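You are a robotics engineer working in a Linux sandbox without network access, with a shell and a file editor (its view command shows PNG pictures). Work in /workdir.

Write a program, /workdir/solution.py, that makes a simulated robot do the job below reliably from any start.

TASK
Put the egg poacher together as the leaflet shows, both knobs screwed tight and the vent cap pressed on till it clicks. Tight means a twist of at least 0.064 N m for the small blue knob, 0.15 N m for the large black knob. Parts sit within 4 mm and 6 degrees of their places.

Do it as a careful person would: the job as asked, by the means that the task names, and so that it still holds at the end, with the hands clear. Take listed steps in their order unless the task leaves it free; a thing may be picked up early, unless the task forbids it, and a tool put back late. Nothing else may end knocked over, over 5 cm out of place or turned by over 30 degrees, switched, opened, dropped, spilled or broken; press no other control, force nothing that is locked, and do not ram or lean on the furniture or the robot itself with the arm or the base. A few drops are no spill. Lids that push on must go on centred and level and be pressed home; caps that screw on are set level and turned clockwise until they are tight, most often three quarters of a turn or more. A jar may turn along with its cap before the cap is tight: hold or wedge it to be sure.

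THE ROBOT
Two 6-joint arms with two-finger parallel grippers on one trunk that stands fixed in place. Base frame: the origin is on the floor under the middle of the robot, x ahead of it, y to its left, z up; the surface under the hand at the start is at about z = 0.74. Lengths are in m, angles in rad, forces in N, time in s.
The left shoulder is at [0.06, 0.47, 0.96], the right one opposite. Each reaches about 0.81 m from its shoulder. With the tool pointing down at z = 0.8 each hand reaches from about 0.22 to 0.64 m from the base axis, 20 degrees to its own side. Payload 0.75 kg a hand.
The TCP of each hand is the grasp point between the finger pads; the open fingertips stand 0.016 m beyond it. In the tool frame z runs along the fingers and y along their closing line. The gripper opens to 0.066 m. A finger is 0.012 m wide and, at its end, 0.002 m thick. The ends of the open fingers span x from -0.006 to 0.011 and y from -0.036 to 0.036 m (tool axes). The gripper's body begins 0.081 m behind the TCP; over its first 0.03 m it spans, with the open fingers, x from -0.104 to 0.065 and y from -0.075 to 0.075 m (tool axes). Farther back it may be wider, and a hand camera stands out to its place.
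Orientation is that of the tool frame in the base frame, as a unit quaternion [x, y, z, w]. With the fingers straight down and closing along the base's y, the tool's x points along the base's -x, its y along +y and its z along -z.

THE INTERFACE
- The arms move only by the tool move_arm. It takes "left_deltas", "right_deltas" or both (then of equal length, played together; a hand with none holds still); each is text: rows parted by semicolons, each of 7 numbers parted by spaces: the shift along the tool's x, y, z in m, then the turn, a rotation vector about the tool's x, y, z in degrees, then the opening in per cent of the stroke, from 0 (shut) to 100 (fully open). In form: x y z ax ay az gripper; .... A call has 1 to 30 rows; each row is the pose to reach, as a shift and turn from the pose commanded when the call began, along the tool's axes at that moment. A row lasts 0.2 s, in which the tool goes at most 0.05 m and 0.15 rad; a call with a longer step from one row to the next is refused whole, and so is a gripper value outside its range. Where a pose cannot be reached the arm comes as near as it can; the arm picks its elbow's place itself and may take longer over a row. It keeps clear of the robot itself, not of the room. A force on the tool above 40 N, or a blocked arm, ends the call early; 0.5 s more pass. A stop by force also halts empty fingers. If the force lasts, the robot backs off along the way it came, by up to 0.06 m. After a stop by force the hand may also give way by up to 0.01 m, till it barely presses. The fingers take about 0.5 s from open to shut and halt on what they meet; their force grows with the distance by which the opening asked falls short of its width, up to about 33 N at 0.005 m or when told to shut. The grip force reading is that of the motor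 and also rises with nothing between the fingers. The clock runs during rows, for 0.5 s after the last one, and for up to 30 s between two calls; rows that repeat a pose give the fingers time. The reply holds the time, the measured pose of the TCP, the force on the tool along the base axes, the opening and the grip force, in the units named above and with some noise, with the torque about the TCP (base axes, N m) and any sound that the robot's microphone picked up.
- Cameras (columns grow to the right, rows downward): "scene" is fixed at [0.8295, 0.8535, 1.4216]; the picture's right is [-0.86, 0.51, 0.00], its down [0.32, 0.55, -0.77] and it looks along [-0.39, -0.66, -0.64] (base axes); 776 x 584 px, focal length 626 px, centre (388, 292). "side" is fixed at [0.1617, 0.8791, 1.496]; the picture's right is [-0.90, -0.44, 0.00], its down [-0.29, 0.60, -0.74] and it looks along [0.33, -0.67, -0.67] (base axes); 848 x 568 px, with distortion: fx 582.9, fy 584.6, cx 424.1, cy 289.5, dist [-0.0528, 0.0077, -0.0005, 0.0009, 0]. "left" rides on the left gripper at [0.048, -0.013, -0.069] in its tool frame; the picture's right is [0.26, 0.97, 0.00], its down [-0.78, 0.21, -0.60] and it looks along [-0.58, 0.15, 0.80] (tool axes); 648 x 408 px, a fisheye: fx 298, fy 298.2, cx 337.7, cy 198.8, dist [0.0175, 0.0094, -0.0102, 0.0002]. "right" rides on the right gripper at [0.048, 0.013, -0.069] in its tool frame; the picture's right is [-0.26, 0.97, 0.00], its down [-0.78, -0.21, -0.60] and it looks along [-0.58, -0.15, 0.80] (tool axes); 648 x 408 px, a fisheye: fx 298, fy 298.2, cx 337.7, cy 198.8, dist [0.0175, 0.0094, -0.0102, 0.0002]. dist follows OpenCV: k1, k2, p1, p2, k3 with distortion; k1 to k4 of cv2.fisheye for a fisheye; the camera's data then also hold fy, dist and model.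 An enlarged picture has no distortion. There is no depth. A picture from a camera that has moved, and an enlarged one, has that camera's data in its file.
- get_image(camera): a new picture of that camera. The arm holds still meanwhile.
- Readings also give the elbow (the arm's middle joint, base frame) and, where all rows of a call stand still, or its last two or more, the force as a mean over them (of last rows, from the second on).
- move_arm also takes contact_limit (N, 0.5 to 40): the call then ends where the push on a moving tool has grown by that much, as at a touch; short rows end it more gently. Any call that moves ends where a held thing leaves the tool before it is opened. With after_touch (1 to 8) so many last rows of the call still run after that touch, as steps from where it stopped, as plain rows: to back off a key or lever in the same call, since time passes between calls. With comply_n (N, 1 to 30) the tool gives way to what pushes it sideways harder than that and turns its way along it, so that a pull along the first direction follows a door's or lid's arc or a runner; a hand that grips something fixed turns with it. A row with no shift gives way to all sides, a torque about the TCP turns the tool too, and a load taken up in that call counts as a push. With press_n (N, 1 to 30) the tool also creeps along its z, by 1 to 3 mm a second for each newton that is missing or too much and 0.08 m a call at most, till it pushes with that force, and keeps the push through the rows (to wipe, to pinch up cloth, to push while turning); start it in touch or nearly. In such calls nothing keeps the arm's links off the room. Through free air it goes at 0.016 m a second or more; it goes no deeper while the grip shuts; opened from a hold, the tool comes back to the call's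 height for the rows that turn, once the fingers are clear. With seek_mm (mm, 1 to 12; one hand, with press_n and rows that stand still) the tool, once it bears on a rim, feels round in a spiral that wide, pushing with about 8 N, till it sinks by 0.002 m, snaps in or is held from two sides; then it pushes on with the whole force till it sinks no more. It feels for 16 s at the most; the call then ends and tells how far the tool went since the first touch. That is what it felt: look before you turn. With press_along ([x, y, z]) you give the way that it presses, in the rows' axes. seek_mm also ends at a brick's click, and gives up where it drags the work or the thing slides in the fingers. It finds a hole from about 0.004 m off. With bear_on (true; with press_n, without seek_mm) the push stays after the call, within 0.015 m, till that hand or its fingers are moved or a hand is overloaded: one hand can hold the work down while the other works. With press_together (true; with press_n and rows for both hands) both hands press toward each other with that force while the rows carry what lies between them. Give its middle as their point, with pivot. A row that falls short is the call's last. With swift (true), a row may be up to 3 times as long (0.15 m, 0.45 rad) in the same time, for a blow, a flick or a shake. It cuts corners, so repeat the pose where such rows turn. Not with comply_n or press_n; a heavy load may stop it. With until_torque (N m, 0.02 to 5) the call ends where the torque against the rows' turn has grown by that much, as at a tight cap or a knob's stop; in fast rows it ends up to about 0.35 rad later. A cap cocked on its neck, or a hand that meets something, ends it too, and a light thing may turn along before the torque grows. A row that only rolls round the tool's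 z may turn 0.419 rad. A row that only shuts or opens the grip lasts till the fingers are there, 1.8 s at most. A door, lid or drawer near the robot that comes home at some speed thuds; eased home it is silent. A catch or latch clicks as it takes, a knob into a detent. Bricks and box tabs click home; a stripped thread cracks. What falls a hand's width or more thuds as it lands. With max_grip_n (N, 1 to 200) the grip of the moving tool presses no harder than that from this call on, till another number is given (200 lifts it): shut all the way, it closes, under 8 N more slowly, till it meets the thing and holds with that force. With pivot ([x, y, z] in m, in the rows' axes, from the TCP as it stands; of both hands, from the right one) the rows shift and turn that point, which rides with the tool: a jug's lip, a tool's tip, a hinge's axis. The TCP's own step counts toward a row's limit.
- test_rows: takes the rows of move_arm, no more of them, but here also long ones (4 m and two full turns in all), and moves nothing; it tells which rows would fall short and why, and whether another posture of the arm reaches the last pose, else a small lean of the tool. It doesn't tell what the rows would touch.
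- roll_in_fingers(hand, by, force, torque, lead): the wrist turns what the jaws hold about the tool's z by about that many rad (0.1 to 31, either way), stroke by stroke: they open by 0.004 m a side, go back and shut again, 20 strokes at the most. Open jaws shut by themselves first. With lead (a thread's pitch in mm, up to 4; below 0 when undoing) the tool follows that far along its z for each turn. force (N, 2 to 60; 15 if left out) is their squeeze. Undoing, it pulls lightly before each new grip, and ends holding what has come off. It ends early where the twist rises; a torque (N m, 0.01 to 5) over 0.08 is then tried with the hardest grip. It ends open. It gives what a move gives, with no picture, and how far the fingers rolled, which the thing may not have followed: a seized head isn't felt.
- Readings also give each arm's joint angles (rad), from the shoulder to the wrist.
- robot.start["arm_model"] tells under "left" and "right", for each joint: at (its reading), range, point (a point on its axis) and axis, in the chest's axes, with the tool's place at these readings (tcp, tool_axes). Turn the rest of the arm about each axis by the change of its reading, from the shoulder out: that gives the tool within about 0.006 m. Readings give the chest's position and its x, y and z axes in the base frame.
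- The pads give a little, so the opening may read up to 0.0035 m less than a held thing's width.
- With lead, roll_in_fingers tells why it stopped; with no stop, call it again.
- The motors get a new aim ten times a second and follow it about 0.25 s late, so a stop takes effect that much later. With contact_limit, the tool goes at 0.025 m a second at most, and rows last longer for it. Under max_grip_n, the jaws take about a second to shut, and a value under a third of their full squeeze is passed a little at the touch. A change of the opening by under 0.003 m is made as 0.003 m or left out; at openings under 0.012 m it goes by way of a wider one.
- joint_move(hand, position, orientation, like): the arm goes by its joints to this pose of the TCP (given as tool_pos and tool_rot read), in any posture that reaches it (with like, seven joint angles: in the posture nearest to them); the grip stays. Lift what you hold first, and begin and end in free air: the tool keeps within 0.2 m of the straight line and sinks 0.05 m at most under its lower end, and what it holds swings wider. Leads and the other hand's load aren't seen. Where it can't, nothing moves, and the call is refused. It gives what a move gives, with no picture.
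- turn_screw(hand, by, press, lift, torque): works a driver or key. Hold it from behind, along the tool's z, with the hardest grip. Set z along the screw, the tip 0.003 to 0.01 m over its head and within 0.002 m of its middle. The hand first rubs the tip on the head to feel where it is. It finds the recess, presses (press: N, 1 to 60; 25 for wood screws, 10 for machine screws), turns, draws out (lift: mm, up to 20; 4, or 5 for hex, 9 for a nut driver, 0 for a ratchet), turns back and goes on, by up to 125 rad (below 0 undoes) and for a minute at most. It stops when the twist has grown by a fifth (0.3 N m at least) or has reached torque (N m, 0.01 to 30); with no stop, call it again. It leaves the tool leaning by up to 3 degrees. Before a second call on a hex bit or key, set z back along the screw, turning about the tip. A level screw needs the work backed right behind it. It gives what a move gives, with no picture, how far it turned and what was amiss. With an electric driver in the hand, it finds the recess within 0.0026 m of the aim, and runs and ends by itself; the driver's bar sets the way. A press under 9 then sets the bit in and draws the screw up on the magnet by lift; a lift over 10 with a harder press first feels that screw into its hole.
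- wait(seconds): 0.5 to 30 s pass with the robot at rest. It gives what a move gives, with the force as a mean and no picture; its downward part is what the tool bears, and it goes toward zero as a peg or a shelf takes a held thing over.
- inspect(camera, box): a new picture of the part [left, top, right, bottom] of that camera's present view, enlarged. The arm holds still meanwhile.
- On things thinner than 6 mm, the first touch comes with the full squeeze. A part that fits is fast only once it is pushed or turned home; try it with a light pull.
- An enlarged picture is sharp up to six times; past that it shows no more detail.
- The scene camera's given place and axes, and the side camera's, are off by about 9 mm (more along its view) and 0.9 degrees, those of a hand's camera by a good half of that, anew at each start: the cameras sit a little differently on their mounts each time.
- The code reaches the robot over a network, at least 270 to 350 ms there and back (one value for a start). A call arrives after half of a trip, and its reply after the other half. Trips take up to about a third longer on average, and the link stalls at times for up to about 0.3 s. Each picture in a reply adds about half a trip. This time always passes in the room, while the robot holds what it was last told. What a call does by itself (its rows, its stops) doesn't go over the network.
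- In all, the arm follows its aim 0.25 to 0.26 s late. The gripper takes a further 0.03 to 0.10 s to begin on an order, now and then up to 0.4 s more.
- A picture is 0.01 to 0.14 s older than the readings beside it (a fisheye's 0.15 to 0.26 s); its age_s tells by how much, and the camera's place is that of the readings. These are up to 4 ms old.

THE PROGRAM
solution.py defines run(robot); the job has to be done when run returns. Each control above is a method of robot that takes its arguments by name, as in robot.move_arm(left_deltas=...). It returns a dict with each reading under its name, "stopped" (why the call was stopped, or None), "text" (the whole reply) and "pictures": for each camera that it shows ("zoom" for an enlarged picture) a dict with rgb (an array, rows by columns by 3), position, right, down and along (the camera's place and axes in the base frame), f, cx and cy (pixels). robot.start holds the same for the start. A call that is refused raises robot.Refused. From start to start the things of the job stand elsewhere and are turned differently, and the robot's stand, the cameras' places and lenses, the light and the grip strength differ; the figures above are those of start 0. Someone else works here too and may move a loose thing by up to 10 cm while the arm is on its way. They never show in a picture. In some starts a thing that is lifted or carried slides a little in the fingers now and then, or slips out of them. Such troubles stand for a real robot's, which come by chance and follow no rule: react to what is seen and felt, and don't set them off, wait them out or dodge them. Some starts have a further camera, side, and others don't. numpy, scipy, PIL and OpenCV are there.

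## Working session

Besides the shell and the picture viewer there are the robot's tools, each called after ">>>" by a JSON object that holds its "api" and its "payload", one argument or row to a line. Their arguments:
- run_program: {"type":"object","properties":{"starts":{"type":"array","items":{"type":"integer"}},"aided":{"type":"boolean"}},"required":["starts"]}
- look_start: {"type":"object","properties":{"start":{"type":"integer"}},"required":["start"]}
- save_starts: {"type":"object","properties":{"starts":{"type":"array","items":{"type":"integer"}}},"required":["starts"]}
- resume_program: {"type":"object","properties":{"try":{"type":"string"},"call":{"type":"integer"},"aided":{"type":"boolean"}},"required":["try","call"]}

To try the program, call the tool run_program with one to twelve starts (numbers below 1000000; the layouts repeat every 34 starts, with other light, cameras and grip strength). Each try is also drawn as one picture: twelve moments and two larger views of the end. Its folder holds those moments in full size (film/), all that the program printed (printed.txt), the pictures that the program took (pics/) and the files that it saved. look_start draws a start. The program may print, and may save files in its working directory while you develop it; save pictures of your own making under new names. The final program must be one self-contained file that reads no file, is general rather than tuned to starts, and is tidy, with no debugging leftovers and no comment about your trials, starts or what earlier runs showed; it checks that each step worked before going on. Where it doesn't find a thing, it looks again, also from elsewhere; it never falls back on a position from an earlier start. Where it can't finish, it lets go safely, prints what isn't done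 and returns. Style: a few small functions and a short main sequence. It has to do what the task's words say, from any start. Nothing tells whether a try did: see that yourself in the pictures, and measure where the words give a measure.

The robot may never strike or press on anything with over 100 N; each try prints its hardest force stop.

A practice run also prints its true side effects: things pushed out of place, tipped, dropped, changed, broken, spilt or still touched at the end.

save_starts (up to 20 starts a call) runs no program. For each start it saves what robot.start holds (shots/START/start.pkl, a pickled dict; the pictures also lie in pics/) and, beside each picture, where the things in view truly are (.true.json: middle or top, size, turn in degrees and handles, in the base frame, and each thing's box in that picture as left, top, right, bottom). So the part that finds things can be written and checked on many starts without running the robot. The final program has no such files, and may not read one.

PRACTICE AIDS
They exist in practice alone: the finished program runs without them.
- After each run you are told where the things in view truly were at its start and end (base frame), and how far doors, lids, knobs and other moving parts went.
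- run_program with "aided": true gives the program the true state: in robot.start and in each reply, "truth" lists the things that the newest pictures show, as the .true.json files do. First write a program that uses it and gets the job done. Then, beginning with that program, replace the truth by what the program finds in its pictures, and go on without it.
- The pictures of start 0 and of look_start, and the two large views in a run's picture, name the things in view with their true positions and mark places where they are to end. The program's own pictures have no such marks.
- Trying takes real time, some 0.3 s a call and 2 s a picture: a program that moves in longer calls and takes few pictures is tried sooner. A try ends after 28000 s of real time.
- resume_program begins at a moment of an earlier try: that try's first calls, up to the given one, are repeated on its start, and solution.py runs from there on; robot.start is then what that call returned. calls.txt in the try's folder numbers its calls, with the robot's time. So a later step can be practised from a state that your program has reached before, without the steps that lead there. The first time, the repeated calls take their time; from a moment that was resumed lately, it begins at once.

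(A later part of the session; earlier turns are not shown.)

```bash
cd /workdir; cat src/f_task.py src/g_run.py
```

```text
# ---------------------------------------------------------------- the pan

WORK = np.array([0.32, 0.03])


def hook(arm, centre, pull):
    """The tool pose with open fingers against the inside of the pan's wall, on the side of the pull."""
    tip = np.r_[centre + 80 * MM * pull, TABLE + 0.036]
    pose = arm.reaching(tip + 0.016 * UP, bearing(-pull))
    return frame(tip - 0.016 * pose[:3, 2], pose[:3, :3])


def in_the_way(bench, pan):
    """The things that the pan would run into on its way to the work place."""
    bench.reserved = swept(pan.footprint, WORK - pan.xy)
    blocking = []
    for thing in bench.things:
        own = pan.footprint[:1 if thing.part is LID else None]
        closest = gap(thing.footprint, swept(own, WORK - pan.xy))
        if thing is not pan and closest < min(0.012, gap(thing.footprint, own) - 0.003):
            blocking.append(thing)
    return sorted(blocking, key=lambda thing: thing.part.radius)


def drag_pan(bench, pan):
    """Hook the fingers into the pan and draw it to the work place."""
    pull = (WORK - pan.xy) / norm(WORK - pan.xy)
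    arm = min(bench.arms, key=lambda arm: max(norm(xy + 0.08 * pull - arm.shoulder[:2]) for xy in (pan.xy, WORK)))
    bench.use(arm).travel(arm.raised(hook(arm, pan.xy, pull), TABLE + 0.19), opening=STROKE)
    must_see(bench, arm, pan, arm.look(), 0.03)
    pull = (WORK - pan.xy) / norm(WORK - pan.xy)
    start = hook(arm, pan.xy - 0.012 * pull, pull)
    arm.move(arm.raised(lifted(start, 0.045), 0), start, opening=0.03)
    arm.move(hook(arm, WORK - min(0.01, norm(WORK - pan.xy)) * pull, pull), speed=0.3)
    arm.trim(hook(arm, WORK, pull), learn=0)
    end = hook(arm, WORK - 0.012 * pull, pull)
    arm.move(end, arm.raised(end, TABLE + 0.08))
    arm.move(arm.raised(end, TABLE + 0.19), opening=STROKE)
    pan.moved_to(WORK, TABLE, pan.yaw)
    must_see(bench, arm, pan, arm.look(), 0.06)


def bring_pan(bench, pan):
    """Clear the way and bring the pan to where both hands can work upright."""
    for _ in range(4):
        if norm(WORK - pan.xy) < 8 * MM:
            pan.fitted = True
            return
        for thing in in_the_way(bench, pan):
            persist(bench, thing, set_aside)
        drag_pan(bench, pan)
    raise Failure("the pan doesn't come to the work place")


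# ---------------------------------------------------------------- assembly

SEATS = {  # part: what it sits on, its foot's distance from that one's axis and its height on it, its way in (mm)
    CARRIER: (PAN, 0, 46, 16), BLUE_KNOB: (CARRIER, 0, 14.5, 8), CUP: (CARRIER, 56, -23.5, 26),
    LID: (PAN, 0, 56, 6), COLLAR: (LID, 0, 46, 16), BLACK_KNOB: (LID, 0, 54, 8), CAP: (VENT, 0, 48.5, 8)}
TWISTS = {BLUE_KNOB: 0.064, BLACK_KNOB: 0.15}
MOST_LEAN = {CUP: 32, BLUE_KNOB: 0, BLACK_KNOB: 0}
TRIES = 8


def seats(bench, part):
    """The poses that the part may end in."""
    base, radius, height, _ = SEATS[part]
    if part is CUP:
        poses = [upright(heading(turn) * radius * MM, height * MM, turn) for turn in np.arange(45, 360, 90) * DEG]
    else:
        poses = [upright((0, 0), height * MM, turn) for turn in np.arange(0, 6.28, part.period or 10 * DEG)]
    taken = [thing.xy for thing in bench.stack if thing.part is part]
    return [pose for pose in bench[base].pose @ np.array(poses) if all(norm(xy - pose[:2, 3]) > 0.03 for xy in taken)]


def tipped(arm, pose, lean):
    """A pose leaning a little toward the shoulder, which lengthens the arm's reach."""
    return nudged(pose, np.r_[0, 0, 0, np.cross(heading(bearing(pose[:3, 3] - arm.shoulder)), UP) * lean])


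def awkwardness(bench, arm, part, seat, tool, roll):
    """Cups fill the left side first, the cap keeps the lid's middle in view and knobs need room to turn."""
    if part is CUP:
        over = arm.load is not None and norm(off(arm, seat)[:2]) < 0.035
        return -norm(seat[:2, 3] - bench.right.shoulder[:2]) - over
    if part is CAP:
        return -tool[:3, 0] @ bench[VENT].pose[:3, 0]
    return abs(roll + ROLL) if part in TWISTS else abs(roll)


def best_seat(bench, arm, part, held):
    """The seat that suits a part held like this best; None if none is in reach."""
    options = []
    for seat in seats(bench, part):
        for lean in np.array([0, 3, 6] if part is CUP else [0]) * DEG:
            pose = tipped(arm, seat, lean)
            tool = pose @ inverse(held)
            joints = arm.solve_all([tool, lifted(tool, (SEATS[part][3] + 5) * MM)])
            if joints is not None and tool[2, 2] < -np.cos(24 * DEG):
                options.append((awkwardness(bench, arm, part, seat, tool, joints[0] @ arm.clockwise), len(options), pose))
                break
    return min(options)[2] if options else None


def fetch(bench, thing):
    """Take a thing in a grip that also reaches its seat; first bring it nearer if there is no such grip."""
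    def choose(arms):
        return best_grip(bench, arms, thing, MOST_LEAN.get(thing.part, 20),
                         lambda arm, held: best_seat(bench, arm, thing.part, held) is not None)

    for _ in range(4):
        choice = choose(bench.arms)
        if choice:
            break
        set_aside(bench, thing)
    if choice and thing.part in LARGE:
        for turn in (90, 0):
            inspect_stack(bench, choice[0], turn)
    elif choice and choice[0] is not bench.witness:
        inspect_stack(bench, choice[0])
    return pick(bench, thing, choose)


def sight_base(bench, arm, part, view):
    """Update what a part sits on, and with it all that is fitted; False if the view doesn't tell where that is."""
    base = bench[SEATS[part][0]]
    seen = sight_stack(bench, arm, view, 3 * MM)
    if base.part is CARRIER:
        base.vote(view)
        return sight(bench, arm, base, view, 2 * MM) or seen
    return sight(bench, arm, base, view, 3 * MM, 0.35) if base.part is VENT else seen


def seat_of_load(bench, arm, within=1.0):
    seat = best_seat(bench, arm, arm.load.part, arm.held)
    if seat is None or norm(off(arm, seat)[:2]) > within:
        raise Failure(f"the seat of the {arm.load.part.name} is out of reach")
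    return seat


def offer(bench, arm):
    """Hold the load just above the way in to its seat, steered by the camera; returns the seat's pose."""
    part = arm.load.part
    base, way_in = bench[SEATS[part][0]], SEATS[part][3] * MM
    seen = part in LARGE
    if seen:
        shift_stack(bench, arm.landmarks.get(base.landmark, base.xy) - base.xy)
    carry(bench, arm, lifted(seat_of_load(bench, arm), way_in + 0.025))
    for height in (0.009, 0.004):
        view = measure_load(arm, arm.look())
        seen |= part in SMALL and sight_base(bench, arm, part, view)
        seat = seat_of_load(bench, arm, 0.05)
        arm.settle(holding_at(arm, lifted(seat, way_in + height)), 0.7 * MM)
    if not seen:
        raise Failure(f"the {base.part.name} doesn't show")
    return seat


def sink(arm, newtons):
    """Bear down until the hand sinks no more."""
    for _ in range(5):
        before = arm.tool[2, 3]
        arm.bear(newtons)
        if arm.tool[2, 3] > before - 1.5 * MM:
            return


def feel_in(arm, seat, width):
    """Bear lightly on the load and feel round its seat for the way in."""
    sink(arm, 4)
    arm.stir(-off(arm, seat)[:2], width)
    sink(arm, 4)


def lower(bench, arm, seat):
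    """Lower the load into its seat, feeling round where it catches or might; True if it is down.

    The lid is left to sink the last bit by itself, so that the hand doesn't shake the cups through it.
    """
    part = arm.load.part
    seat, down = lifted(seat, 5.5 * MM * (part is LID)), (2.2 if part is CAP else 3.2) * MM
    descend(arm, seat)
    for attempt, width in enumerate([3.5, 5] if part is CAP else [4, 6, 8]):
        if off(arm, seat)[2] > down or (part in (COLLAR, CAP) and not attempt):
            feel_in(arm, seat, width * MM)
    return off(arm, seat)[2] < down or "snap" in arm.heard


def on_stud(bench, arm):
    """Whether the held knob stays on its stud's axis while the waist pushes it to either side."""
    part, offsets = arm.load.part, []
    push = np.eye(6)[0] * (4 * MM / arm.reach(arm.q) + arm.play(arm.q)[0] / 2)
    for change in (push, -2 * push):
        arm.glide(change, 3)
        sight_base(bench, arm, part, measure_load(arm, arm.look()))
        offsets.append(off(arm, bench[SEATS[part][0]].pose)[:2])
    arm.glide(push, 3)
    return norm(offsets).max() < 4.5 * MM and norm(offsets[0] - offsets[1]) < 3.5 * MM


def start_thread(bench, arm, seat):
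    """Set a knob on its stud and give it a first turn; True if it has caught, else it is turned back."""
    descend(arm, lifted(seat, 6 * MM))
    feel_in(arm, seat, 3.5 * MM)
    if off(arm, seat)[2] > 8.5 * MM:
        feel_in(arm, seat, 6 * MM)
    if off(arm, seat)[2] > 10 * MM:
        return False
    arm.bear(10)
    before = arm.q @ arm.clockwise
    arm.roll(2 * ROLL, until_torque=0.1)
    arm.bear(2)
    caught = on_stud(bench, arm)
    if not caught:
        arm.roll(before - arm.q @ arm.clockwise - 0.1)
    return caught


def set_in(bench, arm):
    """Bring the load into its seat, offering it anew where it misses; returns the seat's pose."""
    part, arm.heard = arm.load.part, ""
    for _ in range(3):
        seat = offer(bench, arm)
        if (start_thread if part in TWISTS else lower)(bench, arm, seat):
            return seat
    raise Failure(f"the {part.name} doesn't go in")


def check_seated(bench, arm, thing):
    """Look from above whether a thing sits in its place."""
    part = thing.part
    arm.move(arm.raised(arm.tool, max(thing.level + 0.11, TABLE + 0.2)), opening=STROKE)
    view = arm.look()
    must_see(bench, arm, thing, view, 3 * MM)
    view.hide_part(part, thing.pose)
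    sight_base(bench, arm, part, view)
    if min(norm(seat[:2, 3] - thing.xy) for seat in seats(bench, part)) > (14 if part is LID else 8) * MM:
        raise Failure(f"the {part.name} doesn't sit in its place")


def stirred_up(bench):
    for thing in bench.stack:
        thing.moved_to(thing.xy, thing.level, thing.yaw)


def install(bench, thing):
    arm = fetch(bench, thing)
    set_in(bench, arm)
    base, _, height, _ = SEATS[thing.part]
    flats = bearing(arm.tool[:, 0])
    let_go(arm, bench[base].level + height * MM)
    stirred_up(bench)
    if thing.part in TWISTS:
        thing.moved_to(bench[base].xy, thing.level, flats)
    else:
        check_seated(bench, arm, thing)
    thing.fitted = True


# ---------------------------------------------------------------- the knobs and the cap

def knob_grip(arm, knob, way=1):
    """The upright tool pose on a knob's flats with the most room to turn this way; None if there is none."""
    height = knob.level + (GRIPS[knob.part][0] + 1) * MM + PAD
    tools = [upright(knob.xy, height, knob.yaw + turn) @ frame(0, DOWN) for turn in np.arange(0, 360, 90) * DEG]
    tools = [tool for tool in tools if arm.solve_all([tool]) is not None]
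    return min(tools, key=lambda tool: way * arm.solve(tool) @ arm.clockwise, default=None)


def approach_knob(bench, knob, way=1):
    """Bring an open hand over a knob on its stud."""
    arm = next((arm for arm in (bench.busy, *bench.arms) if knob_grip(arm, knob) is not None), None)
    if arm is None:
        raise Failure(f"the {knob.part.name} is out of reach")
    if arm is not bench.witness:
        inspect_stack(bench, arm)
    bench.use(arm).travel(arm.raised(lifted(knob_grip(arm, knob, way), 0.045), 0), opening=STROKE)
    base = bench[SEATS[knob.part][0]]
    if not sight_base(bench, arm, knob.part, arm.look()):
        raise Failure(f"the {base.part.name} doesn't show")
    knob.moved_to(base.xy, knob.level, knob.yaw)
    return arm


def turn_knob(bench, knob, angle, newtons, **options):
    """Take a knob, turn it clockwise while bearing on it, and open again; True if nothing stopped it."""
    arm = bench.busy
    tool = knob_grip(arm, knob, np.sign(angle))
    if tool is None:
        raise Failure(f"the {knob.part.name} is out of reach")
    arm.move(tool)
    arm.settle(tool, 1.5 * MM)
    close_on(arm, knob)
    arm.bear(newtons)
    free = arm.roll(angle, **options)
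    release(arm)
    shift_stack(bench, arm.tool[:2, 3] - knob.xy)
    knob.moved_to(knob.xy, knob.level, bearing(arm.tool[:, 0]))
    return free


def tighten(bench, knob):
    """Turn a knob slowly, bearing on it so that the work doesn't turn along; True if it is tight."""
    return not turn_knob(bench, knob, 1.2, 20, until_torque=TWISTS[knob.part] + 0.17)


def screw_tight(bench, knob):
    arm = approach_knob(bench, knob)
    for _ in range(16):
        if not turn_knob(bench, knob, 2 * ROLL, 12, until_torque=0.07) and tighten(bench, knob):
            withdraw(arm)
            return
    raise Failure(f"the {knob.part.name} doesn't get tight")


def skew(bench, knob):
    """How far the part under a knob is turned from the pan's handle."""
    base = bench[SEATS[knob.part][0]]
    stirred_up(bench)
    base.votes = 0.0
    for turn in (30, -30):
        sight_base(bench, bench.busy, knob.part, inspect_stack(bench, bench.busy, turn))
    return wrap(base.yaw - bench[PAN].yaw, base.part.period)


def fasten(bench, knob):
    """Screw a knob tight; then, with its weight taken off, turn the part under it until it lines up with the handle."""
    screw_tight(bench, knob)
    for _ in range(4):
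        angle = skew(bench, knob)
        if abs(angle) < 2.5 * DEG:
            return
        arm = approach_knob(bench, knob, np.sign(angle))
        turn_knob(bench, knob, angle, -4)
        if not tighten(bench, knob):
            raise Failure(f"the {knob.part.name} has come loose")
        withdraw(arm)
    raise Failure(f"the {SEATS[knob.part][0].name} doesn't line up with the handle")


def fingertips_on(arm, cap):
    """The tool pose with the shut fingertips on the middle of the cap's top."""
    top = cap.pose[:3, 3] + CAP.height * MM * UP
    axes = arm.reaching(top + 0.016 * UP, bearing(-arm.tool[:, 0]))[:3, :3]
    return frame(top, axes) @ frame(-finger_corners(0, 1, 0)[:2].mean(0))


def press_home(bench, cap):
    """Unless the cap has snapped on already, press on its top ever harder until it does."""
    arm = bench.busy
    if "snap" in arm.heard:
        return
    for height in (0.05, 0.02):
        arm.travel(arm.raised(lifted(fingertips_on(arm, cap), height), 0), opening=STROKE)
        must_see(bench, arm, cap, arm.look(), 3 * MM)
    arm.grip(0)
    arm.settle(lifted(fingertips_on(arm, cap), 4 * MM))
    arm.trim(fingertips_on(arm, cap), learn=0)
    for newtons in range(5, 50, 5):
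        if "snap" not in arm.heard:
            sink(arm, newtons)
    arm.bear(0)
    withdraw(arm)
    if "snap" not in arm.heard:
        raise Failure("the vent cap doesn't click")


# ---------------------------------------------------------------- the job

def note_fall(bench, arm):
    """Expect a load that has left the hand right below it: in its seat if it was over that, else on the table."""
    thing, pose = arm.load, arm.tool @ arm.held
    base, _, height, _ = SEATS[thing.part]
    ready = any(other.part is base for other in bench.stack)
    over = ready and any(norm(seat[:2, 3] - pose[:2, 3]) < 0.02 for seat in seats(bench, thing.part))
    thing.moved_to(pose[:2, 3], bench[base].level + height * MM if over else TABLE, bearing(pose[:, 0]))


def free_hand(bench):
    """Set down what the busy hand still holds and raise the open hand."""
    arm = bench.busy
    if arm.load and holds(arm, arm.load.part):
        put_down(bench, arm)
    if arm.load:
        note_fall(bench, arm)
    if arm.asked == 0:
        release(arm)
    arm.load = None
    arm.move(arm.raised(arm.tool, TABLE + 0.2))


def recover(bench, thing):
    """Free the hand, find a thing anew and stand it up if it has tumbled."""
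    free_hand(bench)
    bench.witness = None
    if thing.fitted:
        inspect_stack(bench, bench.busy)
        return
    for _ in range(5):
        search(bench, thing)
        if not thing.tumbled:
            return
        set_aside(bench, thing)
    raise Failure(f"the {thing.part.name} doesn't stand up")


def persist(bench, thing, step):
    """Try a step on a thing several times, recovering after each failure."""
    for attempt in range(TRIES):
        try:
            if attempt:
                recover(bench, thing)
            return step(bench, thing)
        except Failure as trouble:
            print(f"Trying again, as {trouble}.")
    raise Failure(f"the {thing.part.name} could not be handled")


def in_order(bench, parts):
    return [thing for part in parts
            for thing in sorted(bench.things, key=lambda thing: norm(thing.xy - bench.left.shoulder[:2])) if thing.part is part]


def assemble(bench, thing):
    """Set a thing in its seat, unless it is there already, and make it fast."""
    if thing.part is CAP and bench.things[-1].part is not VENT:
        lid = bench[LID]
        bench.things.append(Thing(VENT, lid.pose @ frame([56 * MM, 0, 0]), lid.level, fitted=True))
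    if not thing.fitted:
        install(bench, thing)
    if thing.part in TWISTS:
        fasten(bench, thing)
    elif thing.part is CAP:
        press_home(bench, thing)




def run(robot):
    bench = Bench(robot)
    try:
        survey(bench)
        persist(bench, bench[PAN], bring_pan)
        for thing in in_order(bench, SEATS):
            persist(bench, thing, assemble)
        print("The egg poacher is put together.")
    except Failure as trouble:
        missing = [thing.part.name for thing in bench.things if not thing.fitted]
        print(f"Not done, as {trouble}. Not fitted: {', '.join(missing) or 'nothing'}.")
    try:
        free_hand(bench)
        bench.use(None)
    except Failure as trouble:
        print(f"The hand is not clear, as {trouble}.")
```

```bash
cd /workdir; cat dev/harness.py dev/tv.py dev/x9.py dev/x10.py dev/smoke.py dev/build.sh dev/ed.py; cat /tmp/l.sh /tmp/sh.py; df -h /workdir | tail -1
```

```text
# ---------------------------------------------------------------- dev harness
import sys, pickle, traceback, time
sys.path.insert(0, '/workdir/dev')
from rec import Rec
from layouts import conv, layout, SHORT as LONG
np.set_printoptions(precision=1, suppress=True, linewidth=200)
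SHORT = dict(pan=PAN, carrier=CARRIER, lid=LID, cup=CUP, collar=COLLAR, blue=BLUE_KNOB, black=BLACK_KNOB, cap=CAP)
_look = Arm.look
def look_and_save(self):
    view = _look(self)
    n = self.robot.n
    cv2.imwrite(f'i{n:04d}.png', view.lens['rgb'][:, :, ::-1])
    self.robot.note(view=n, arm=self.name, q=view.q, opening=view.opening, error=self.error.copy(), spread=self.error_spread.copy(), mount=self.mount, white=self.white)
    return view
Arm.look = look_and_save
def say(robot, *a): print(f'[{robot.n}]', *a, flush=True)
def dump(bench, name):
    arms = [{k: (v and bench.things.index(v) if k == 'load' else v) for k, v in a.__dict__.items() if k not in ('robot', 'reading')} for a in bench.arms]
    things = [{**t.__dict__, 'part': t.part.name} for t in bench.things]
    n = bench.left.robot.n
    pickle.dump(dict(arms=arms, things=things, busy=bench.busy and bench.busy.name, n=n, places=getattr(bench, 'places', None), room=getattr(bench, 'room', None), reserved=bench.reserved), open(f'state_{name}.pkl', 'wb'))
    log('checkpoint', name)
def restore(robot, name):
    import glob
    S = [(pickle.load(open(f, 'rb')), f) for f in sorted(glob.glob(f'/workdir/runs/*/state_{name}.pkl'), reverse=True)]
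    s, f = min(S, key=lambda s: round(sum(abs(a['q'] - np.array(robot.start[a['name'] + '_joint angles'])[JOINTS]).sum() for a in s[0]['arms']), 3))
    print('restored', f, s['n']); bench = Bench.__new__(Bench); arms = []
    reply = robot.wait(seconds=0.5); robot.n = s['n'] + 1
    for d in s['arms']:
        a = Arm.__new__(Arm); a.__dict__.update(d); a.robot = robot; a.reading = reply; arms.append(a)
    bench.left, bench.right = bench.arms = tuple(arms); parts = {p.name: p for p in (*SHORT.values(), VENT)}
    bench.things = [Thing(**{k: v for k, v in {**t, 'part': parts[t['part']]}.items() if k in Thing.__dataclass_fields__}) for t in s['things']]
    bench.busy = {a.name: a for a in arms}.get(s['busy']); bench.witness = None
    bench.places, bench.room, bench.reserved = s.get('places'), s.get('room'), s.get('reserved')
    for a in arms: a.load = None if a.load is None else bench.things[a.load]
    G.bench = bench
    return bench
def true_things(robot):
    t = robot.start['truth']; t = t['things'] if isinstance(t, dict) else t
    return [Thing(SHORT[n], upright(c, TABLE, y)) for n, c, y in conv(t) if n in SHORT]
def guarded(robot, main):
    G.robot = robot = Rec(robot)
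    try: main(robot)
    except Exception: traceback.print_exc(file=sys.stdout)
    finally: robot.save()
def tr(robot, reply=None):
    """short truth from a fresh look"""
    t = (reply or robot.get_image(camera='scene')).get('truth'); t = t['things'] if isinstance(t, dict) else t
    return t
def brief(things, *names):
    return ' | '.join(f"{t['name'].split()[-1]} {np.array(t['centre']) * 1000} y{t['yaw']} t{t['tilt']}" for t in things if any(n in t['name'] for n in names))
def force(arm): return np.array(arm.reading.get(arm.name + '_mean force', arm.read('force')))
class G: robot = None; bench = None; quiet = False
NAME = {v: k for k, v in SHORT.items()}
HALF = dict(pan=31, carrier=11.25, lid=31, cup=24.5, collar=4, blue=10.5, black=14.5, cap=8.5)
def truth_now():
    out = {}
    for _, _, r in G.robot.log[::-1][:60]:
        for t in r.get('truth') or []:
            if LONG.get(t['name']) in SHORT and (LONG[t['name']] not in out or out[LONG[t['name']]][0] is r): out.setdefault(LONG[t['name']], [r]).append(t)
    return {k: v[1:] for k, v in out.items()}
NAME[VENT] = 'vent'
def true_of(part, xy):
    if part is VENT:
        t = true_of(LID, xy); return t and (t[0] + 56 * heading(np.radians(t[1])), t[1], t[2])
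    ts = truth_now().get(NAME[part])
    if not ts: return None
    t = min(ts, key=lambda t: norm(conv([t])[0][1] - xy)); n, c, y = conv([t])[0]
    return np.r_[c * 1000, t['centre'][2] * 1000 - 740 - HALF[n]], t['yaw'], t['tilt']
def vs_truth(part, pose):
    t = true_of(part, pose[:2, 3])
    if t is None: return ''
    o = f"err {(pose[:3, 3] - TABLE * UP) * 1000 - t[0]}"
    if part.period: o += ' yaw %.0f' % np.degrees(wrap(bearing(pose[:, 0]) - t[1] * DEG, part.period))
    return o + (f' TILT {t[2]}' if t[2] > 1 else '')
def vs_seat(part, xy):
    base, radius, height, _ = SEATS[part]; t, b = true_of(part, xy), true_of(base, xy)
    if t is None or b is None: return ''
    turns = [b[1] + 45 + 90 * k for k in range(4)] if part is CUP else [b[1]]
    turn = min(turns, key=lambda a: norm(t[0] - b[0] - radius * heading(np.radians(a))))
    o = f"TRUE off seat {t[0] - b[0] - radius * heading(np.radians(turn)) - height * UP} tilt {t[2]}"
    return o + (' yaw %.0f' % np.degrees(wrap((t[1] - turn) * DEG, part.period)) if part.period else '')
def extra(arm):
    return ' '.join(l for l in arm.reading['text'].split('\n') if not l.startswith(('left_', 'right_', 'time_s', 'chest', 'truth', 'left joints', 'right joints', 'stops so')))[:330]
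def log(*a):
    with open('log.txt', 'a') as f: print(f'[{G.robot.n}]', *a, file=f)
    if str(a[0]).startswith(('TROUBLE', 'GAVE', 'DONE', 'CRASH')): print(f'[{G.robot.n}]', *a, flush=True)
def wrapped(name, after, owner=None):
    f = getattr(owner, name) if owner else globals()[name]
    def g(*a, **k):
        r = f(*a, **k)
        try: after(r, *a, **k)
        except Exception: traceback.print_exc(file=sys.stdout)
        return r
    setattr(owner, name, g) if owner else globals().__setitem__(name, g)
G.fits = []
def remember(r, *a, **k): G.fit = r; G.fits = G.fits[-5:] + [r]
wrapped('fit_edges', remember)
_update = Thing.update
def update(self, view, fit): G.used = fit; _update(self, view, fit)
Thing.update = update
def after_sight(ok, bench, arm, thing, view, slack, least=0):
    f = G.used if ok else G.fit
    log(' sight', arm.name[0], thing.part.name, 'slack %.0f' % (slack * 1000), ok, 'm %.2f s %.2f' % (f.match, f.shown), vs_truth(thing.part, thing.pose), 'votes %.2f' % np.max(thing.votes) if thing.part.period else '')
wrapped('sight', after_sight)
_measure = measure_load
def measure_load(arm, view):
    before = arm.held; G.robot.note(load=arm.load.part.name, held=arm.held); G.fits = []; r = _measure(arm, view)
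    if not G.fits: G.fits = [fit_part(view, LID, arm.tool @ arm.held, MM)]
    f = G.fits[0]
    log(' load', arm.name[0], arm.load.part.name, 'open %.1f' % (1000 * arm.read('opening')), 'm', '/'.join('%.2f' % f.match for f in G.fits), 's %.2f' % f.shown, 'change', twist_between(before, inverse(arm.tool) @ f.pose if arm.load.part is LID else arm.held) * [1000, 1000, 1000, 57, 57, 57], vs_truth(arm.load.part, arm.tool @ arm.held)); return r
wrapped('pick', lambda arm, bench, thing, choose: log('PICKED', arm.name, thing.part.name, 'lean %.0f' % np.degrees(np.arccos(min(1, -arm.tool[2, 2])))))
def after_offer(seat, bench, arm):
    log('OFFERED', arm.load.part.name, 'believed', (arm.tool @ arm.held - seat)[:3, 3] * 1000, vs_seat(arm.load.part, seat[:2, 3])); G.seat = seat; G.part = arm.load.part
wrapped('offer', after_offer)
def state(arm):
    part = arm.load.part
    if G.seat is None or G.part is not part: return vs_truth(part, arm.tool @ arm.held)
    return f"bel {(arm.tool @ arm.held - G.seat)[:3, 3] * 1000} {vs_seat(part, G.seat[:2, 3])} F {force(arm).round()} op {1000 * arm.read('opening'):.1f}"
G.seat = None
wrapped('stir', lambda r, arm, m, w: log('  stir', w, state(arm)), Arm)
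wrapped('bear', lambda r, arm, n: arm.load and log('  bear', n, state(arm)), Arm)
wrapped('descend', lambda r, arm, seat: log('  descended', state(arm)))
wrapped('release', lambda r, arm: arm.load and log('  released', state(arm)))
wrapped('set_aside', lambda r, bench, thing: log('SET ASIDE', thing.part.name, thing.xy * 1000, vs_truth(thing.part, thing.pose)))
wrapped('see_posture', lambda r, bench, thing, views: log('POSTURE', thing.part.name, r, 'tilt %.0f head %.0f' % (np.degrees(np.arccos(thing.pose[2, 2].clip(-1, 1))), np.degrees(bearing(thing.pose[:, 2]))), 'middle', apply(thing.pose, thing.part.height * MM / 2 * UP) * 1000, 'TRUE', [(np.array(t['centre']) * 1000, t['tilt']) for t in truth_now().get(NAME[thing.part], [])]))
wrapped('note_fall', lambda r, bench, arm: log('FELL', arm.load.part.name, arm.load.pose[:3, 3] * 1000, vs_truth(arm.load.part, arm.load.pose)))
wrapped('drag_pan', lambda r, bench, pan: log('DRAGGED', pan.xy * 1000, vs_truth(PAN, pan.pose)))
def after_install(r, bench, thing):
    log('INSTALLED', thing.part.name, vs_seat(thing.part, thing.xy), 't %.0f' % bench.busy.reading['time_s']); G.seat = None; dump(bench, f'{NAME[thing.part]}{sum(t.fitted for t in bench.things)}')
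wrapped('install', after_install)
_take = Arm.take_in
def take_in(self, reply):
    _take(self, reply)
    if G.robot and extra(self).strip() and not G.quiet: log('  !', extra(self)[:200])
Arm.take_in = take_in
def which(robot):
    pan = [x for x in conv(robot.start['truth']) if x[0] in ('pan', 'carrier', 'lid')]
    return min(range(34), key=lambda i: sum(norm(c - x[1]) for n, c, y in layout(i) for x in pan if x[0] == n))
def angles(arm, knob):
    k, b, p = (true_of(x, knob.xy) for x in (knob.part, SEATS[knob.part][0], PAN))
    return 'q6 %.0f lag %.0f Tz %.2f Fz %.0f op %.1f knob %.0f base %.0f pan %.0f z %.1f hand %s' % (np.degrees(arm.q @ arm.clockwise), 1000 * (arm.command - arm.q) @ arm.clockwise, arm.read('ft_torque')[2], force(arm)[2], 1000 * arm.read('opening'), k[1], b[1], p[1], k[0][2] - b[0][2] - SEATS[knob.part][2], (arm.tool[:3, 3] - TABLE * UP) * 1000 - k[0]) + (f' TILT {b[2]}' if b[2] > 1 else '')
def after_glide(r, arm, change, rows, **o):
    if rows == 30:
        knob = arm.load or min((t for t in G.bench.things if t.part in TWISTS), key=lambda t: norm(t.pose[:3, 3] - arm.tool[:3, 3]))
        log('  turned %.0f' % np.degrees(change @ arm.clockwise), o, 'free' if r else 'STOP', angles(arm, knob))
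wrapped('glide', after_glide, Arm)
def whole(bench):
    return ' ; '.join(f"{NAME[t.part]} {vs_seat(t.part, t.xy)[14:]}" for t in bench.stack if t.part not in (PAN, VENT)) + f" ; pan {true_of(PAN, WORK)[0][:2]}"
def after_square(r, bench, knob):
    log('FASTENED', whole(bench)); dump(bench, 'fastened_' + NAME[knob.part])
wrapped('fasten', after_square)
def after_skew(r, bench, knob):
    b, p = (true_of(x, knob.xy) for x in (SEATS[knob.part][0], PAN))
    log('SKEW believed %.1f true %.0f' % (np.degrees(r), np.degrees(wrap((b[1] - p[1]) * DEG, SEATS[knob.part][0].period))), 'pan', vs_truth(PAN, bench[PAN].pose), 'votes %.2f %.2f' % (np.max(bench[PAN].votes), np.max(bench[SEATS[knob.part][0]].votes)))
wrapped('skew', after_skew)
wrapped('start_thread', lambda r, bench, arm, seat: log('CAUGHT' if r else 'MISSED', off(arm, bench[SEATS[arm.load.part][0]].pose)[:2] * 1000, state(arm)))
wrapped('lower', lambda r, bench, arm, seat: log('DOWN' if r else 'MISSED', state(arm)))
wrapped('sink', lambda r, arm, n: arm.load or log('  pressed', n, 'F', force(arm).round(), vs_seat(CAP, arm.tool[:2, 3]), 'tip', (apply(arm.tool, np.array([3.5, 0, 15.8]) * MM) - G.bench[CAP].pose[:3, 3]) * 1000))
wrapped('press_home', lambda r, bench, cap: log('PRESSED', vs_seat(CAP, cap.xy)))
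wrapped('screw_tight', lambda r, bench, knob: (log('TIGHT', angles(bench.busy, knob)), dump(bench, 'tight_' + NAME[knob.part])))
wrapped('survey', lambda r, bench: (dump(bench, 'survey'), [log('  ', t.part.name, vs_truth(t.part, t.pose)) for t in bench.things]))
wrapped('bring_pan', lambda r, bench, pan: dump(bench, 'dragged'))
_init = Bench.__init__
def bench_init(self, robot): _init(self, robot); G.bench = self
Bench.__init__ = bench_init
def print(*a, **k):
    import builtins; builtins.print(*a, **k)
    if 'file' not in k and 'flush' not in k and G.robot:
        tb = traceback.extract_tb(sys.exc_info()[2]); log('SAID', *a, '@', '>'.join(f.name for f in tb if f.name != 'g'))
_on_stud = on_stud
def on_stud(bench, arm):
    seen, real = [], globals()['off']
    def spy(a, pose):
        r = real(a, pose); part = a.load.part
        t, b, p = (true_of(x, pose[:2, 3]) for x in (part, SEATS[part][0], PAN))
        seen.append((r[:2] * 1000, t and b and t[0] - b[0] - SEATS[part][2] * UP, p and p[0][:2], a.tool[:2, 3] * 1000)); return r
    globals()['off'] = spy
    try: ok = _on_stud(bench, arm)
    finally: globals()['off'] = real
    log('ONSTUD', ok, *(f'bel {s[0]} true {s[1]} pan {s[2]} hand {s[3]} |' for s in seen))
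    if not ok and all(s[1] is not None and norm(s[1][:2]) < 1.2 and s[1][2] < 7 for s in seen):
        log('OVERRIDE'); return True
    return ok
"""Offline helpers."""
import sys,pickle,glob,time; sys.path.insert(0,'/workdir/dev')
from core import *; from layouts import layout,conv; from mont import mont
np.set_printoptions(precision=1,suppress=True,linewidth=200)
P=dict(pan=PAN,carrier=CARRIER,lid=LID,cup=CUP,collar=COLLAR,blue=BLUE_KNOB,black=BLACK_KNOB,cap=CAP)
class Fake:
    def __init__(s,i): s.start=pickle.load(open(f'/workdir/shots/{i}/start.pkl','rb'))
def canvas(v,s=1,mask=True):
    im=v.lens['rgb'][:,:,::-1].copy()
    if mask:
        e=cv2.morphologyEx(v.free,cv2.MORPH_GRADIENT,np.ones((2,2)))>0; im[e]=(160,0,160)
    return cv2.resize(im,None,fx=s,fy=s,interpolation=cv2.INTER_CUBIC)
def dots(im,v,X,col=(0,0,255),s=1):
    for u in v.pixels(X):
        x,y=int(round((u[0]+.5)*s-.5)),int(round((u[1]+.5)*s-.5))
        if 0<=x<im.shape[1] and 0<=y<im.shape[0]: im[y:y+2,x:x+2]=col
def show(im,v,part,pose,col=(0,0,255),s=1,txt=None):
    dots(im,v,apply(pose,outline(part,v,pose)[0]),col,s)
    if txt: u=(v.pixels(pose[:3,3])*s).astype(int); cv2.putText(im,txt,(int(u[0]),int(u[1])),0,.45,col,1)
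def replay(run,start):
    """yield (arm, picture) for the hand pictures of an old-format run"""
    L=pickle.load(open(f'{run}/log.pkl','rb')); r=Fake(start); A={h:Arm(r,h) for h in('left','right')}; last=None
    for h,a in A.items(): a.calibrate_mount(r.start['pictures'][h])
    for name,k,rep in L[1:]:
        if 'left_tool_pos' in rep: last=rep
        if name=='get_image' and k['camera'] in A:
            f=glob.glob(f"{run}/i{rep['n']:03d}.png")
            if f:
                a=A[k['camera']]; a.take_in(last); p=dict(rep['pictures'][k['camera']]); p['rgb']=cv2.imread(f[0])[:,:,::-1].copy(); yield a,p,rep['n']
def views(run,state=None,only=None):
    """yield (n, arm, view) of a harness run; calibration as at that time, or from state_<state>.pkl"""
    L=pickle.load(open(f'{run}/log.pkl','rb')); s=int(run.rstrip('/').split('start')[-1].split('_')[0])
    r=Fake(s%34); 
    if 'arm_model' in L[0][2]:
        for h in('left','right'): L[0][2]['pictures'][h]['rgb']=r.start['pictures'][h]['rgb']
        r.start=L[0][2]
    A={h:Arm(r,h) for h in('left','right')}; S=state and pickle.load(open(state if '/' in state else f'{run}/state_{state}.pkl','rb'))
    for i,(name,k,rep) in enumerate(L):
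        if name=='note' and 'view' in k and (only is None or k['view'] in only):
            a=A[k['arm']]; p=dict(L[i-1][2]['pictures'][a.name]); p['rgb']=cv2.imread(f"{run}/i{k['view']:04d}.png")[:,:,::-1].copy()
            a.error,a.error_spread,a.mount,a.white=k['error'],k['spread'],k['mount'],k['white']
            if S:
                d=[x for x in S['arms'] if x['name']==a.name][0]; a.error,a.error_spread=d['error'],d['error_spread']
            a.q=k['q']; a.reading={a.name+'_opening':k['opening']}
            v=a.view_of(p); v.truth=L[i-1][2].get('truth'); v.tool=a.tool
            yield k['view'],a,v
def truth_of(v,name):
    t=v.truth; t=t['things'] if isinstance(t,dict) else t
    HALF = dict(pan=31, carrier=11.25, lid=31, cup=24.5, collar=4, blue=10.5, black=14.5, cap=8.5)
    return [upright(c,x['centre'][2]-HALF[n]*MM,y) for x in t for n,c,y in conv([x]) if n==name]
def sheet(ims,cols=2,width=648,out='/tmp/o.png'):
    import subprocess; fs=[]
    for name,im in ims: f=f'/tmp/_{name}.png'; cv2.imwrite(f,im); fs.append(f)
    subprocess.run(['python3','/workdir/dev/mont.py',out,str(cols),str(width)]+fs)
def pics(run,ns): return [(f'{run[-3:]}_{n}',cv2.imread(f'/workdir/runs/{run}/i{n:04d}.png')) for n in ns]
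PARTS={p.name:p for p in P.values()}
def thaw(r,run='020'):
    v=View({**r['lens'],'rgb':cv2.imread(f"/workdir/runs/{r.get('run',run)}_start{r['s']}/i{r['n']:04d}.png")[:,:,::-1].copy()},r['white'])
    v.free=np.unpackbits(r['free'])[:408*648].reshape(408,648).copy(); v.camera,v.spread,v.tool=r['camera'],r['spread'],r['tool']
    if r['load']: v.hide_part(PARTS[r['load'][0]],r['tool']@r['load'][1])
    return v
def crop(v,point,size,out=120):
    c=v.pixels(point); s=size*v.lens['f']/norm(point-v.camera[:3,3]); k=2*s/out
    M=np.array([[k,0,c[0]-s],[0,k,c[1]-s]])
    return cv2.warpAffine(v.lens['rgb'][:,:,::-1],M,(out,out),flags=cv2.INTER_CUBIC|cv2.WARP_INVERSE_MAP),lambda X:(v.pixels(X)-(c-s))/k
def grid(ims,cols,out='/tmp/o.png'):
    ims=ims+[0*ims[0]]*(-len(ims)%cols); cv2.imwrite(out,np.vstack([np.hstack(ims[i:i+cols]) for i in range(0,len(ims),cols)]))
def calls(run,a,b,rows=False):
    L=pickle.load(open(f'/workdir/runs/{run}/log.pkl','rb')); r=Fake(0); r.start={**L[0][2],'pictures':{h:{**L[0][2]['pictures'][h],'rgb':r.start['pictures'][h]['rgb']} for h in('left','right')}}
    for name,k,rep in L:
        if name=='move_arm' and a<=rep.get('n',0)<=b:
            h='left' if 'left_deltas' in k else 'right'; R=np.array([x.split() for x in k[h+'_deltas'].split(';')],float)
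            q=np.array(rep[h+'_joint angles'])[JOINTS]
            print(rep['n'],h[0],len(R),'rows to',R[-1,:3]*1000,R[-1,3:6].round(),'%.0f'%R[-1,6],'pos',np.array(rep[h+'_tool_pos'])*1000-[0,0,740],'q',' '.join('%.2f'%x for x in q),'F',np.round(rep[h+'_force']).astype(int),'STOP' if rep['stopped'] else '', 'swift' if k.get('swift') else '')
            if rows: print(R[:,:6]*[1000,1000,1000,1,1,1])
_run = run
def main(robot):
    _run(robot)
    if robot.start.get('truth'): log('END', 't %.0f' % G.bench.left.reading['time_s'], whole(G.bench))
def run(robot): guarded(robot, main)
_run = run
def flip(thing):
    part = thing.part; h = part.height
    object.__setattr__(part, 'rings', tuple((r, h - z) for r, z in part.rings[::-1]))
    g = GRIPS[part]; GRIPS[part] = (h - g[0], *g[1:])
    thing.pose = thing.pose @ frame([0, 0, h * MM], rot([0, np.pi, 0]))
def true_tilt(thing): return truth_now()[NAME[thing.part]][0]['tilt']
def drop(arm):
    arm.send([arm.command] * 3, min(STROKE, float(arm.read('opening')) + 0.014)); arm.grip(0); log('DROPPED on purpose')
def turn_wrong_way(bench, thing):
    flip(thing)
    try: set_aside(bench, thing)
    finally:
        try: free_hand(bench)
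        finally: flip(thing); thing.moved_to(thing.xy, TABLE, 0)
    search(bench, thing)
def tumble_test(robot):
    bench = Bench(robot); survey(bench)
    for part in (CAP, BLUE_KNOB, BLACK_KNOB):
        thing = bench[part]
        def dropping():
            arm = pick(bench, thing, lambda arms: best_grip(bench, arms, thing, 32))
            arm.move(arm.raised(arm.tool, TABLE + 0.16)); drop(arm); free_hand(bench); search(bench, thing)
        for step in (dropping, lambda: turn_wrong_way(bench, thing), lambda: true_tilt(thing) < 150 and turn_wrong_way(bench, thing), lambda: recover(bench, thing)):
            try: log('TROUBLE? step on', part.name, 'true tilt', true_tilt(thing) if NAME[part] in truth_now() else '?'); step()
            except Failure as e:
                print('test:', e)
                try: free_hand(bench); search(bench, thing)
                except Failure as e: print('test2:', e)
        log('DONE', part.name, vs_truth(part, thing.pose))
    bench.use(None)
DROPS = {4: [CARRIER, CUP, LID], 11: [COLLAR, BLACK_KNOB], 14: [CAP]}
_offer = offer
def offer(bench, arm):
    seat = _offer(bench, arm)
    if arm.load.part in G.drops:
        G.drops.remove(arm.load.part); drop(arm); raise Failure('it was dropped on purpose')
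    return seat
def main(robot):
    i = which(robot); G.drops = DROPS.get(i, [])
    if i in (6, 19, 33): return tumble_test(robot)
    _run(robot)
    log('END', 't %.0f' % G.bench.left.reading['time_s'], whole(G.bench))
def run(robot): guarded(robot, main)
"""Run solution.py on a kinematic fake robot with the vision run for real a few times but its results faked."""
import sys,os,pickle,collections,time; sys.path.insert(0,'/workdir/dev')
import numpy as np, types
from layouts import layout
S=types.ModuleType('S'); sys.modules['S']=S; exec(compile(open('/workdir/solution.py').read(),'solution.py','exec'),S.__dict__)
os.makedirs('/tmp/smoke',exist_ok=True); os.chdir('/tmp/smoke'); open('log.txt','w').close()
i=int(sys.argv[1]); start=pickle.load(open(f'/workdir/shots/{i}/start.pkl','rb'))
import glob; L=pickle.load(open(sorted(glob.glob(f'/workdir/runs/018_start{i}/log.pkl'))[0],'rb')); start['truth']=L[0][2]['truth']
P=dict(pan=S.PAN,carrier=S.CARRIER,lid=S.LID,cup=S.CUP,collar=S.COLLAR,blue=S.BLUE_KNOB,black=S.BLACK_KNOB,cap=S.CAP)
B=[]; _init=S.Bench.__init__
def init(s,r): _init(s,r); B.append(s)
S.Bench.__init__=init
class Robot:
    class Refused(Exception): pass
    def __init__(s): s.start=start; s.now={k:v for k,v in start.items() if k!='pictures'}; s.turns=0; s.bears=0; s.t=0
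    def move_arm(s,**k):
        h='left' if 'left_deltas' in k else 'right'; a=getattr(B[0],h); rows=np.array([r.split() for r in k[h+'_deltas'].split(';')],float); assert len(rows)<=30 and (rows[:,6]>=0).all() and (rows[:,6]<=100.001).all()
        d=np.diff(np.vstack([np.zeros(7),rows]),axis=0); m=3 if k.get('swift') else 1; assert S.norm(d[:,:3]).max()<.05*m
        q=a.q; half=a.play(a.wanted[-1])/2
        for c in a.wanted: c=2*c-a.holding(c)+a.sag+.003; q=c-np.clip(c-q,-half,half)
        if getattr(a,'stiff',0): q=np.r_[a.q[:5],q[5]]
        J=np.zeros(7); J[S.JOINTS]=q; w=rows[-1,6]/100*S.STROKE
        if w==0: w=0 if len(rows)==1 and getattr(s,'dropped',0) else S.GRIPS[a.load.part][1]*1e-3 if a.load else .036
        s.dropped=len(rows)==3 and rows[0,6]>0 and not rows[:,:6].any()
        s.t+=.2*len(rows)+.85; stop=None
        if 'until_torque' in k: s.turns+=1; stop='torque' if s.turns%10 in(9,0) else None
        s.now.update({h+'_joint angles':J,h+'_tool_pos':a.chain(q)[0][:3,3],h+'_opening':w,'stopped':stop,'text':'','heard':'snap' if a.stiff>22 else '','time_s':s.t}); return dict(s.now)
    def get_image(s,camera):
        a=getattr(B[0],camera); c=a.chain(a.q)[0]@a.stated_mount; p=dict(start['pictures'][camera]); p.update(position=c[:3,3],right=c[:3,0],down=c[:3,1],along=c[:3,2])
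        return {'pictures':{camera:p},'truth':start['truth']}
    def wait(s,seconds): return dict(s.now)
_send=S.Arm.send
def send(a,commands,*x,**k): a.wanted=np.array(commands); return _send(a,commands,*x,**k)
S.Arm.send=send; _bear=S.Arm.bear
def bear(a,n): a.stiff=n; return _bear(a,n)
S.Arm.bear=bear; S.Arm.stiff=0; _fo=S.Arm.follow
def follow(a,*x,**k): a.stiff=0; return _fo(a,*x,**k)
S.Arm.follow=follow
count=collections.Counter()
def fake(name,result,key=lambda *a,**k:0,times=1):
    real=getattr(S,name)
    def f(*a,**k):
        tag=(name,sys._getframe(1).f_code.co_name,key(*a,**k)); count[tag]+=1
        if count[tag]<=times: real(*a,**k)
        r=result(*a,**k)
        if name=='fit_edges' and hasattr(S,'remember'): S.remember(r)
        return r
    setattr(S,name,f)
true=lambda:[S.Thing(P[n],S.upright(c,S.TABLE,y)) for n,c,y in layout(i) if n in P]
mk=lambda pose:S.Fit(pose.copy(),np.eye(6)*1e-6,1,.8,.2)
fake('fit_edges',lambda v,m,g,*a,**k:mk(g),times=4)
fake('find',lambda v,part,box=S.AREA,height=S.TABLE,*a,**k:[mk(t.pose) for t in (B[0].things or true()) if t.part is part and (t.xy>box[0]).all() and (t.xy<box[1]).all()],lambda v,part,*a,**k:part.name)
fake('yaw_votes',lambda *a:np.zeros(len(S.YAWS)),lambda v,part,o:part.name)
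fake('identify',lambda *a:true())
g=np.stack(np.meshgrid(*(np.arange(*s,.01) for s in S.AREA.T),indexing='ij'),-1).reshape(-1,2)
fake('map_table',lambda *a:(g,np.minimum(g[:,0]-.195,.72-g[:,0])))
fake('candidates',lambda v,part,box,h:[box.mean(0)]); fake('filling',lambda *a:1); R=np.random.default_rng(0); fake('end_vote',lambda v,part,pose:R.uniform(-1,1)+(3 if pose[2,2]>.9 and R.random()<.2 else 0))
if len(sys.argv)>2: S.which=lambda r:int(sys.argv[2])
S.cv2=types.SimpleNamespace(**{**{k:getattr(S.cv2,k) for k in dir(S.cv2)},'imwrite':lambda *a:0})
t=time.time(); r=Robot(); S.run(r); print('smoke ended, robot time %.0f, cpu %.0f'%(r.t,time.time()-t))
#!/bin/bash
# build.sh [tail files...] -> dev/core.py (library only) and solution.py (library + tails)
cd /workdir; cat src/[a-f]_*.py > dev/core.py
if [ $# -gt 0 ]; then cat dev/core.py "$@" > solution.py; fi
def sub(f,a,b,n=1):
    f='/workdir/'+f; s=open(f).read(); assert s.count(a)>=1,(f,a[:80]); assert n==0 or s.count(a)==1,('many',f,a[:80]); open(f,'w').write(s.replace(a,b))
def between(f,start,end,new):
    """replace from start (inclusive) to end (exclusive)"""
    f='/workdir/'+f; s=open(f).read(); assert s.count(start)==1,(f,start,s.count(start)); i=s.index(start); j=len(s) if end is None else s.index(end,i+1); open(f,'w').write(s[:i]+new+s[j:])
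# l.sh run from to [width] [exclude]
sed 's/  */ /g; s/\[ /[/g' /workdir/runs/$1/log.txt | awk -F'[][]' -v a=$2 -v b=$3 '$2>=a && $2<=b' | grep -v "checkpoint\|${5:-XXXX}" | cut -c1-${4:-165}
"""sh.py run n...: views with the truth drawn (green)"""
import sys; sys.path.insert(0,'/workdir/dev')
from tv import *
run='runs/'+sys.argv[1]; ns=list(map(int,sys.argv[2:])); ims=[]
for n,a,v in views(run,only=ns):
    im=canvas(v,mask=False); cv2.putText(im,str(n),(5,20),0,.7,(0,0,255),2); ims.append(im)
grid(ims,2)
/dev/vda        252G  5.6G   76G   7% /
```

```bash
cd /workdir; export OMP_NUM_THREADS=1; cat /tmp/slips.py; python3 /tmp/slips.py 2>&1 | cut -c1-220 | tail -30; ls runs | sed 's/_start.*//' | sort | uniq -c | tail -12; grep -h "FELL" runs/0[12]*/log.txt | cut -c1-150 | tail -30
```

```text
import sys,pickle,glob; import numpy as np
for f in sorted(glob.glob('/workdir/runs/*/log.pkl')):
    try: L=pickle.load(open(f,'rb'))
    except Exception as e: continue
    t0=None; out=[]; nl=0; load=None; path=0
    for name,k,r in L:
        if name=='note' and 'load' in k: load=k['load']
        if name!='move_arm' or not isinstance(r,dict) or 'time_s' not in r: continue
        h='left' if 'left_deltas' in k else 'right'; g=float(k[h+'_deltas'].split()[-1]); p=np.array(r[h+'_tool_pos'])
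        if g==0 and t0 is None: t0=r['time_s']; p0=p; nl+=1
        if r.get('stopped') and 'left the tool' in r['stopped'] and t0: out.append('%s grip#%d %.1fs dxy %.0f dz %.0f to-pan %.0f %s'%(load,nl,r['time_s']-t0,1000*np.linalg.norm((p-p0)[:2]),1000*(p-p0)[2],1000*np.linalg.norm(p[:2]-[.32,.03]),r['stopped'][8:18]))
        if g>0: t0=None
    for o in out: print(f.split('/')[3],o)
017_start10 lid grip#1 4.0s dxy 5 dz 111 to-pan 437 in row 6 (
017_start5 carrier grip#1 4.5s dxy 51 dz 29 to-pan 222 in row 5 (
020_start105 lid grip#20 4.6s dxy 3 dz 124 to-pan 361 in row 7 (
020_start111 black knob grip#18 137.4s dxy 211 dz 160 to-pan 355 in row 30 
020_start114 carrier grip#1 4.4s dxy 5 dz 100 to-pan 276 in row 7 (
020_start122 carrier grip#1 18.8s dxy 326 dz 65 to-pan 5 in row 4 (
020_start124 cup grip#16 5.1s dxy 141 dz 16 to-pan 563 in row 8 (
021_start160 cup grip#16 67.1s dxy 559 dz 69 to-pan 55 in row 4 (
022_start171 cup grip#18 15.6s dxy 414 dz 110 to-pan 76 in row 26 
022_start171 collar grip#23 9.2s dxy 520 dz 136 to-pan 12 in row 27 
022_start180 lid grip#19 4.6s dxy 5 dz 108 to-pan 439 in row 7 (
022_start183 cup grip#15 15.9s dxy 529 dz 81 to-pan 79 in row 28 
022_start202 lid grip#16 5.4s dxy 2 dz 87 to-pan 243 in row 4 (
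      1 011
      1 012
      1 013
      1 014
      1 015
      1 016
     12 017
     12 018
     10 019
     12 020
     12 021
     12 022
[111] FELL carrier [333.8  23.6 786. ] err [ 6.8 -0.4  0.3] yaw -0
[314] FELL cup [386.3  33.2 762.5] err [ 3.3 -2.8 -1. ] yaw 3
[437] FELL cup [704.  406.9 740. ] err [-37.   -2.1   0.5] yaw -1
[636] FELL lid [327.9  15.  796. ] err [-2.1  2.   0. ] yaw -3
[43] FELL vent cap [ 481.4 -477.9  740. ] err [3.4 1.1 0.5]
[189] FELL blue knob [302.7 -27.1 740. ] err [-3.3 -5.1  0.5]
[281] FELL black knob [ 630.2 -474.6  740. ] err [ 20.2 -65.6   0.5] TILT 180
[562] FELL vent cap [362.9   3.  844.5] err [0.9 1.  0. ]
[45] FELL vent cap [ 443.9 -415.3  740. ] err [0.9 6.7 0.5]
[124] FELL blue knob [279.4  48.2 740. ] err [ 5.4 -0.8  0.5]
[270] FELL black knob [ 370.3 -288.5  740. ] err [-3.7  3.5  0.5]
[315] FELL cup [333.4   1.2 762.5] err [ 7.4  4.2 -1. ] yaw 3
[445] FELL lid [315.   46.4 796. ] err [  5.   -2.6 -27. ] yaw -3
[44] FELL vent cap [ 536.  -453.2  740. ] err [20.  11.8 -0.5] TILT 90
[186] FELL blue knob [314.9 190.1 740. ] err [3.9 4.1 0.5]
[319] FELL black knob [ 275.5 -257.3  740. ] err [3.5 2.7 0.5]
[312] FELL cup [337.2  -9.9 762.5] err [-2.8  0.1 -1. ] yaw -0
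[504] FELL collar [328.5  42.  842. ] err [-14.5  37.    2. ] TILT 10
[558] FELL collar [338.2   2.4 740. ] err [ -5.8   1.4 -99. ] TILT 10
[352] FELL cup [653.9  66.4 740. ] err [1.9 0.4 0.5] yaw 3
[406] FELL lid [ 658.1 -254.1  740. ] err [ 3.1 -2.1  0. ] yaw 2
[305] FELL cup [337.8 -16.7 762.5] err [ -0.2   5.3 -13. ] yaw -3 TILT 37
[98] FELL carrier [510.7 140.1 740. ] err [-30.3  47.1  -0.8] yaw 1
[273] FELL cup [675.3 593.2 740. ] err [-44.7 -14.8   0.5] yaw -3
[427] FELL lid [ 475.5 -157.6  740. ] err [9.5 3.4 0. ] yaw 0
```

```bash
cd /workdir; export OMP_NUM_THREADS=1; python3 /tmp/sh.py 022_start183 339 341 343; cp /tmp/o.png /tmp/o1.png; python3 /tmp/sh.py 022_start171 540 542 544; python3 -c "
import cv2,numpy as np
a=cv2.imread('/tmp/o1.png');b=cv2.imread('/tmp/o.png');a[408:,648:]=b[:408,:648];cv2.imwrite('/tmp/o.png',a)"
```

```text
(no output)
```

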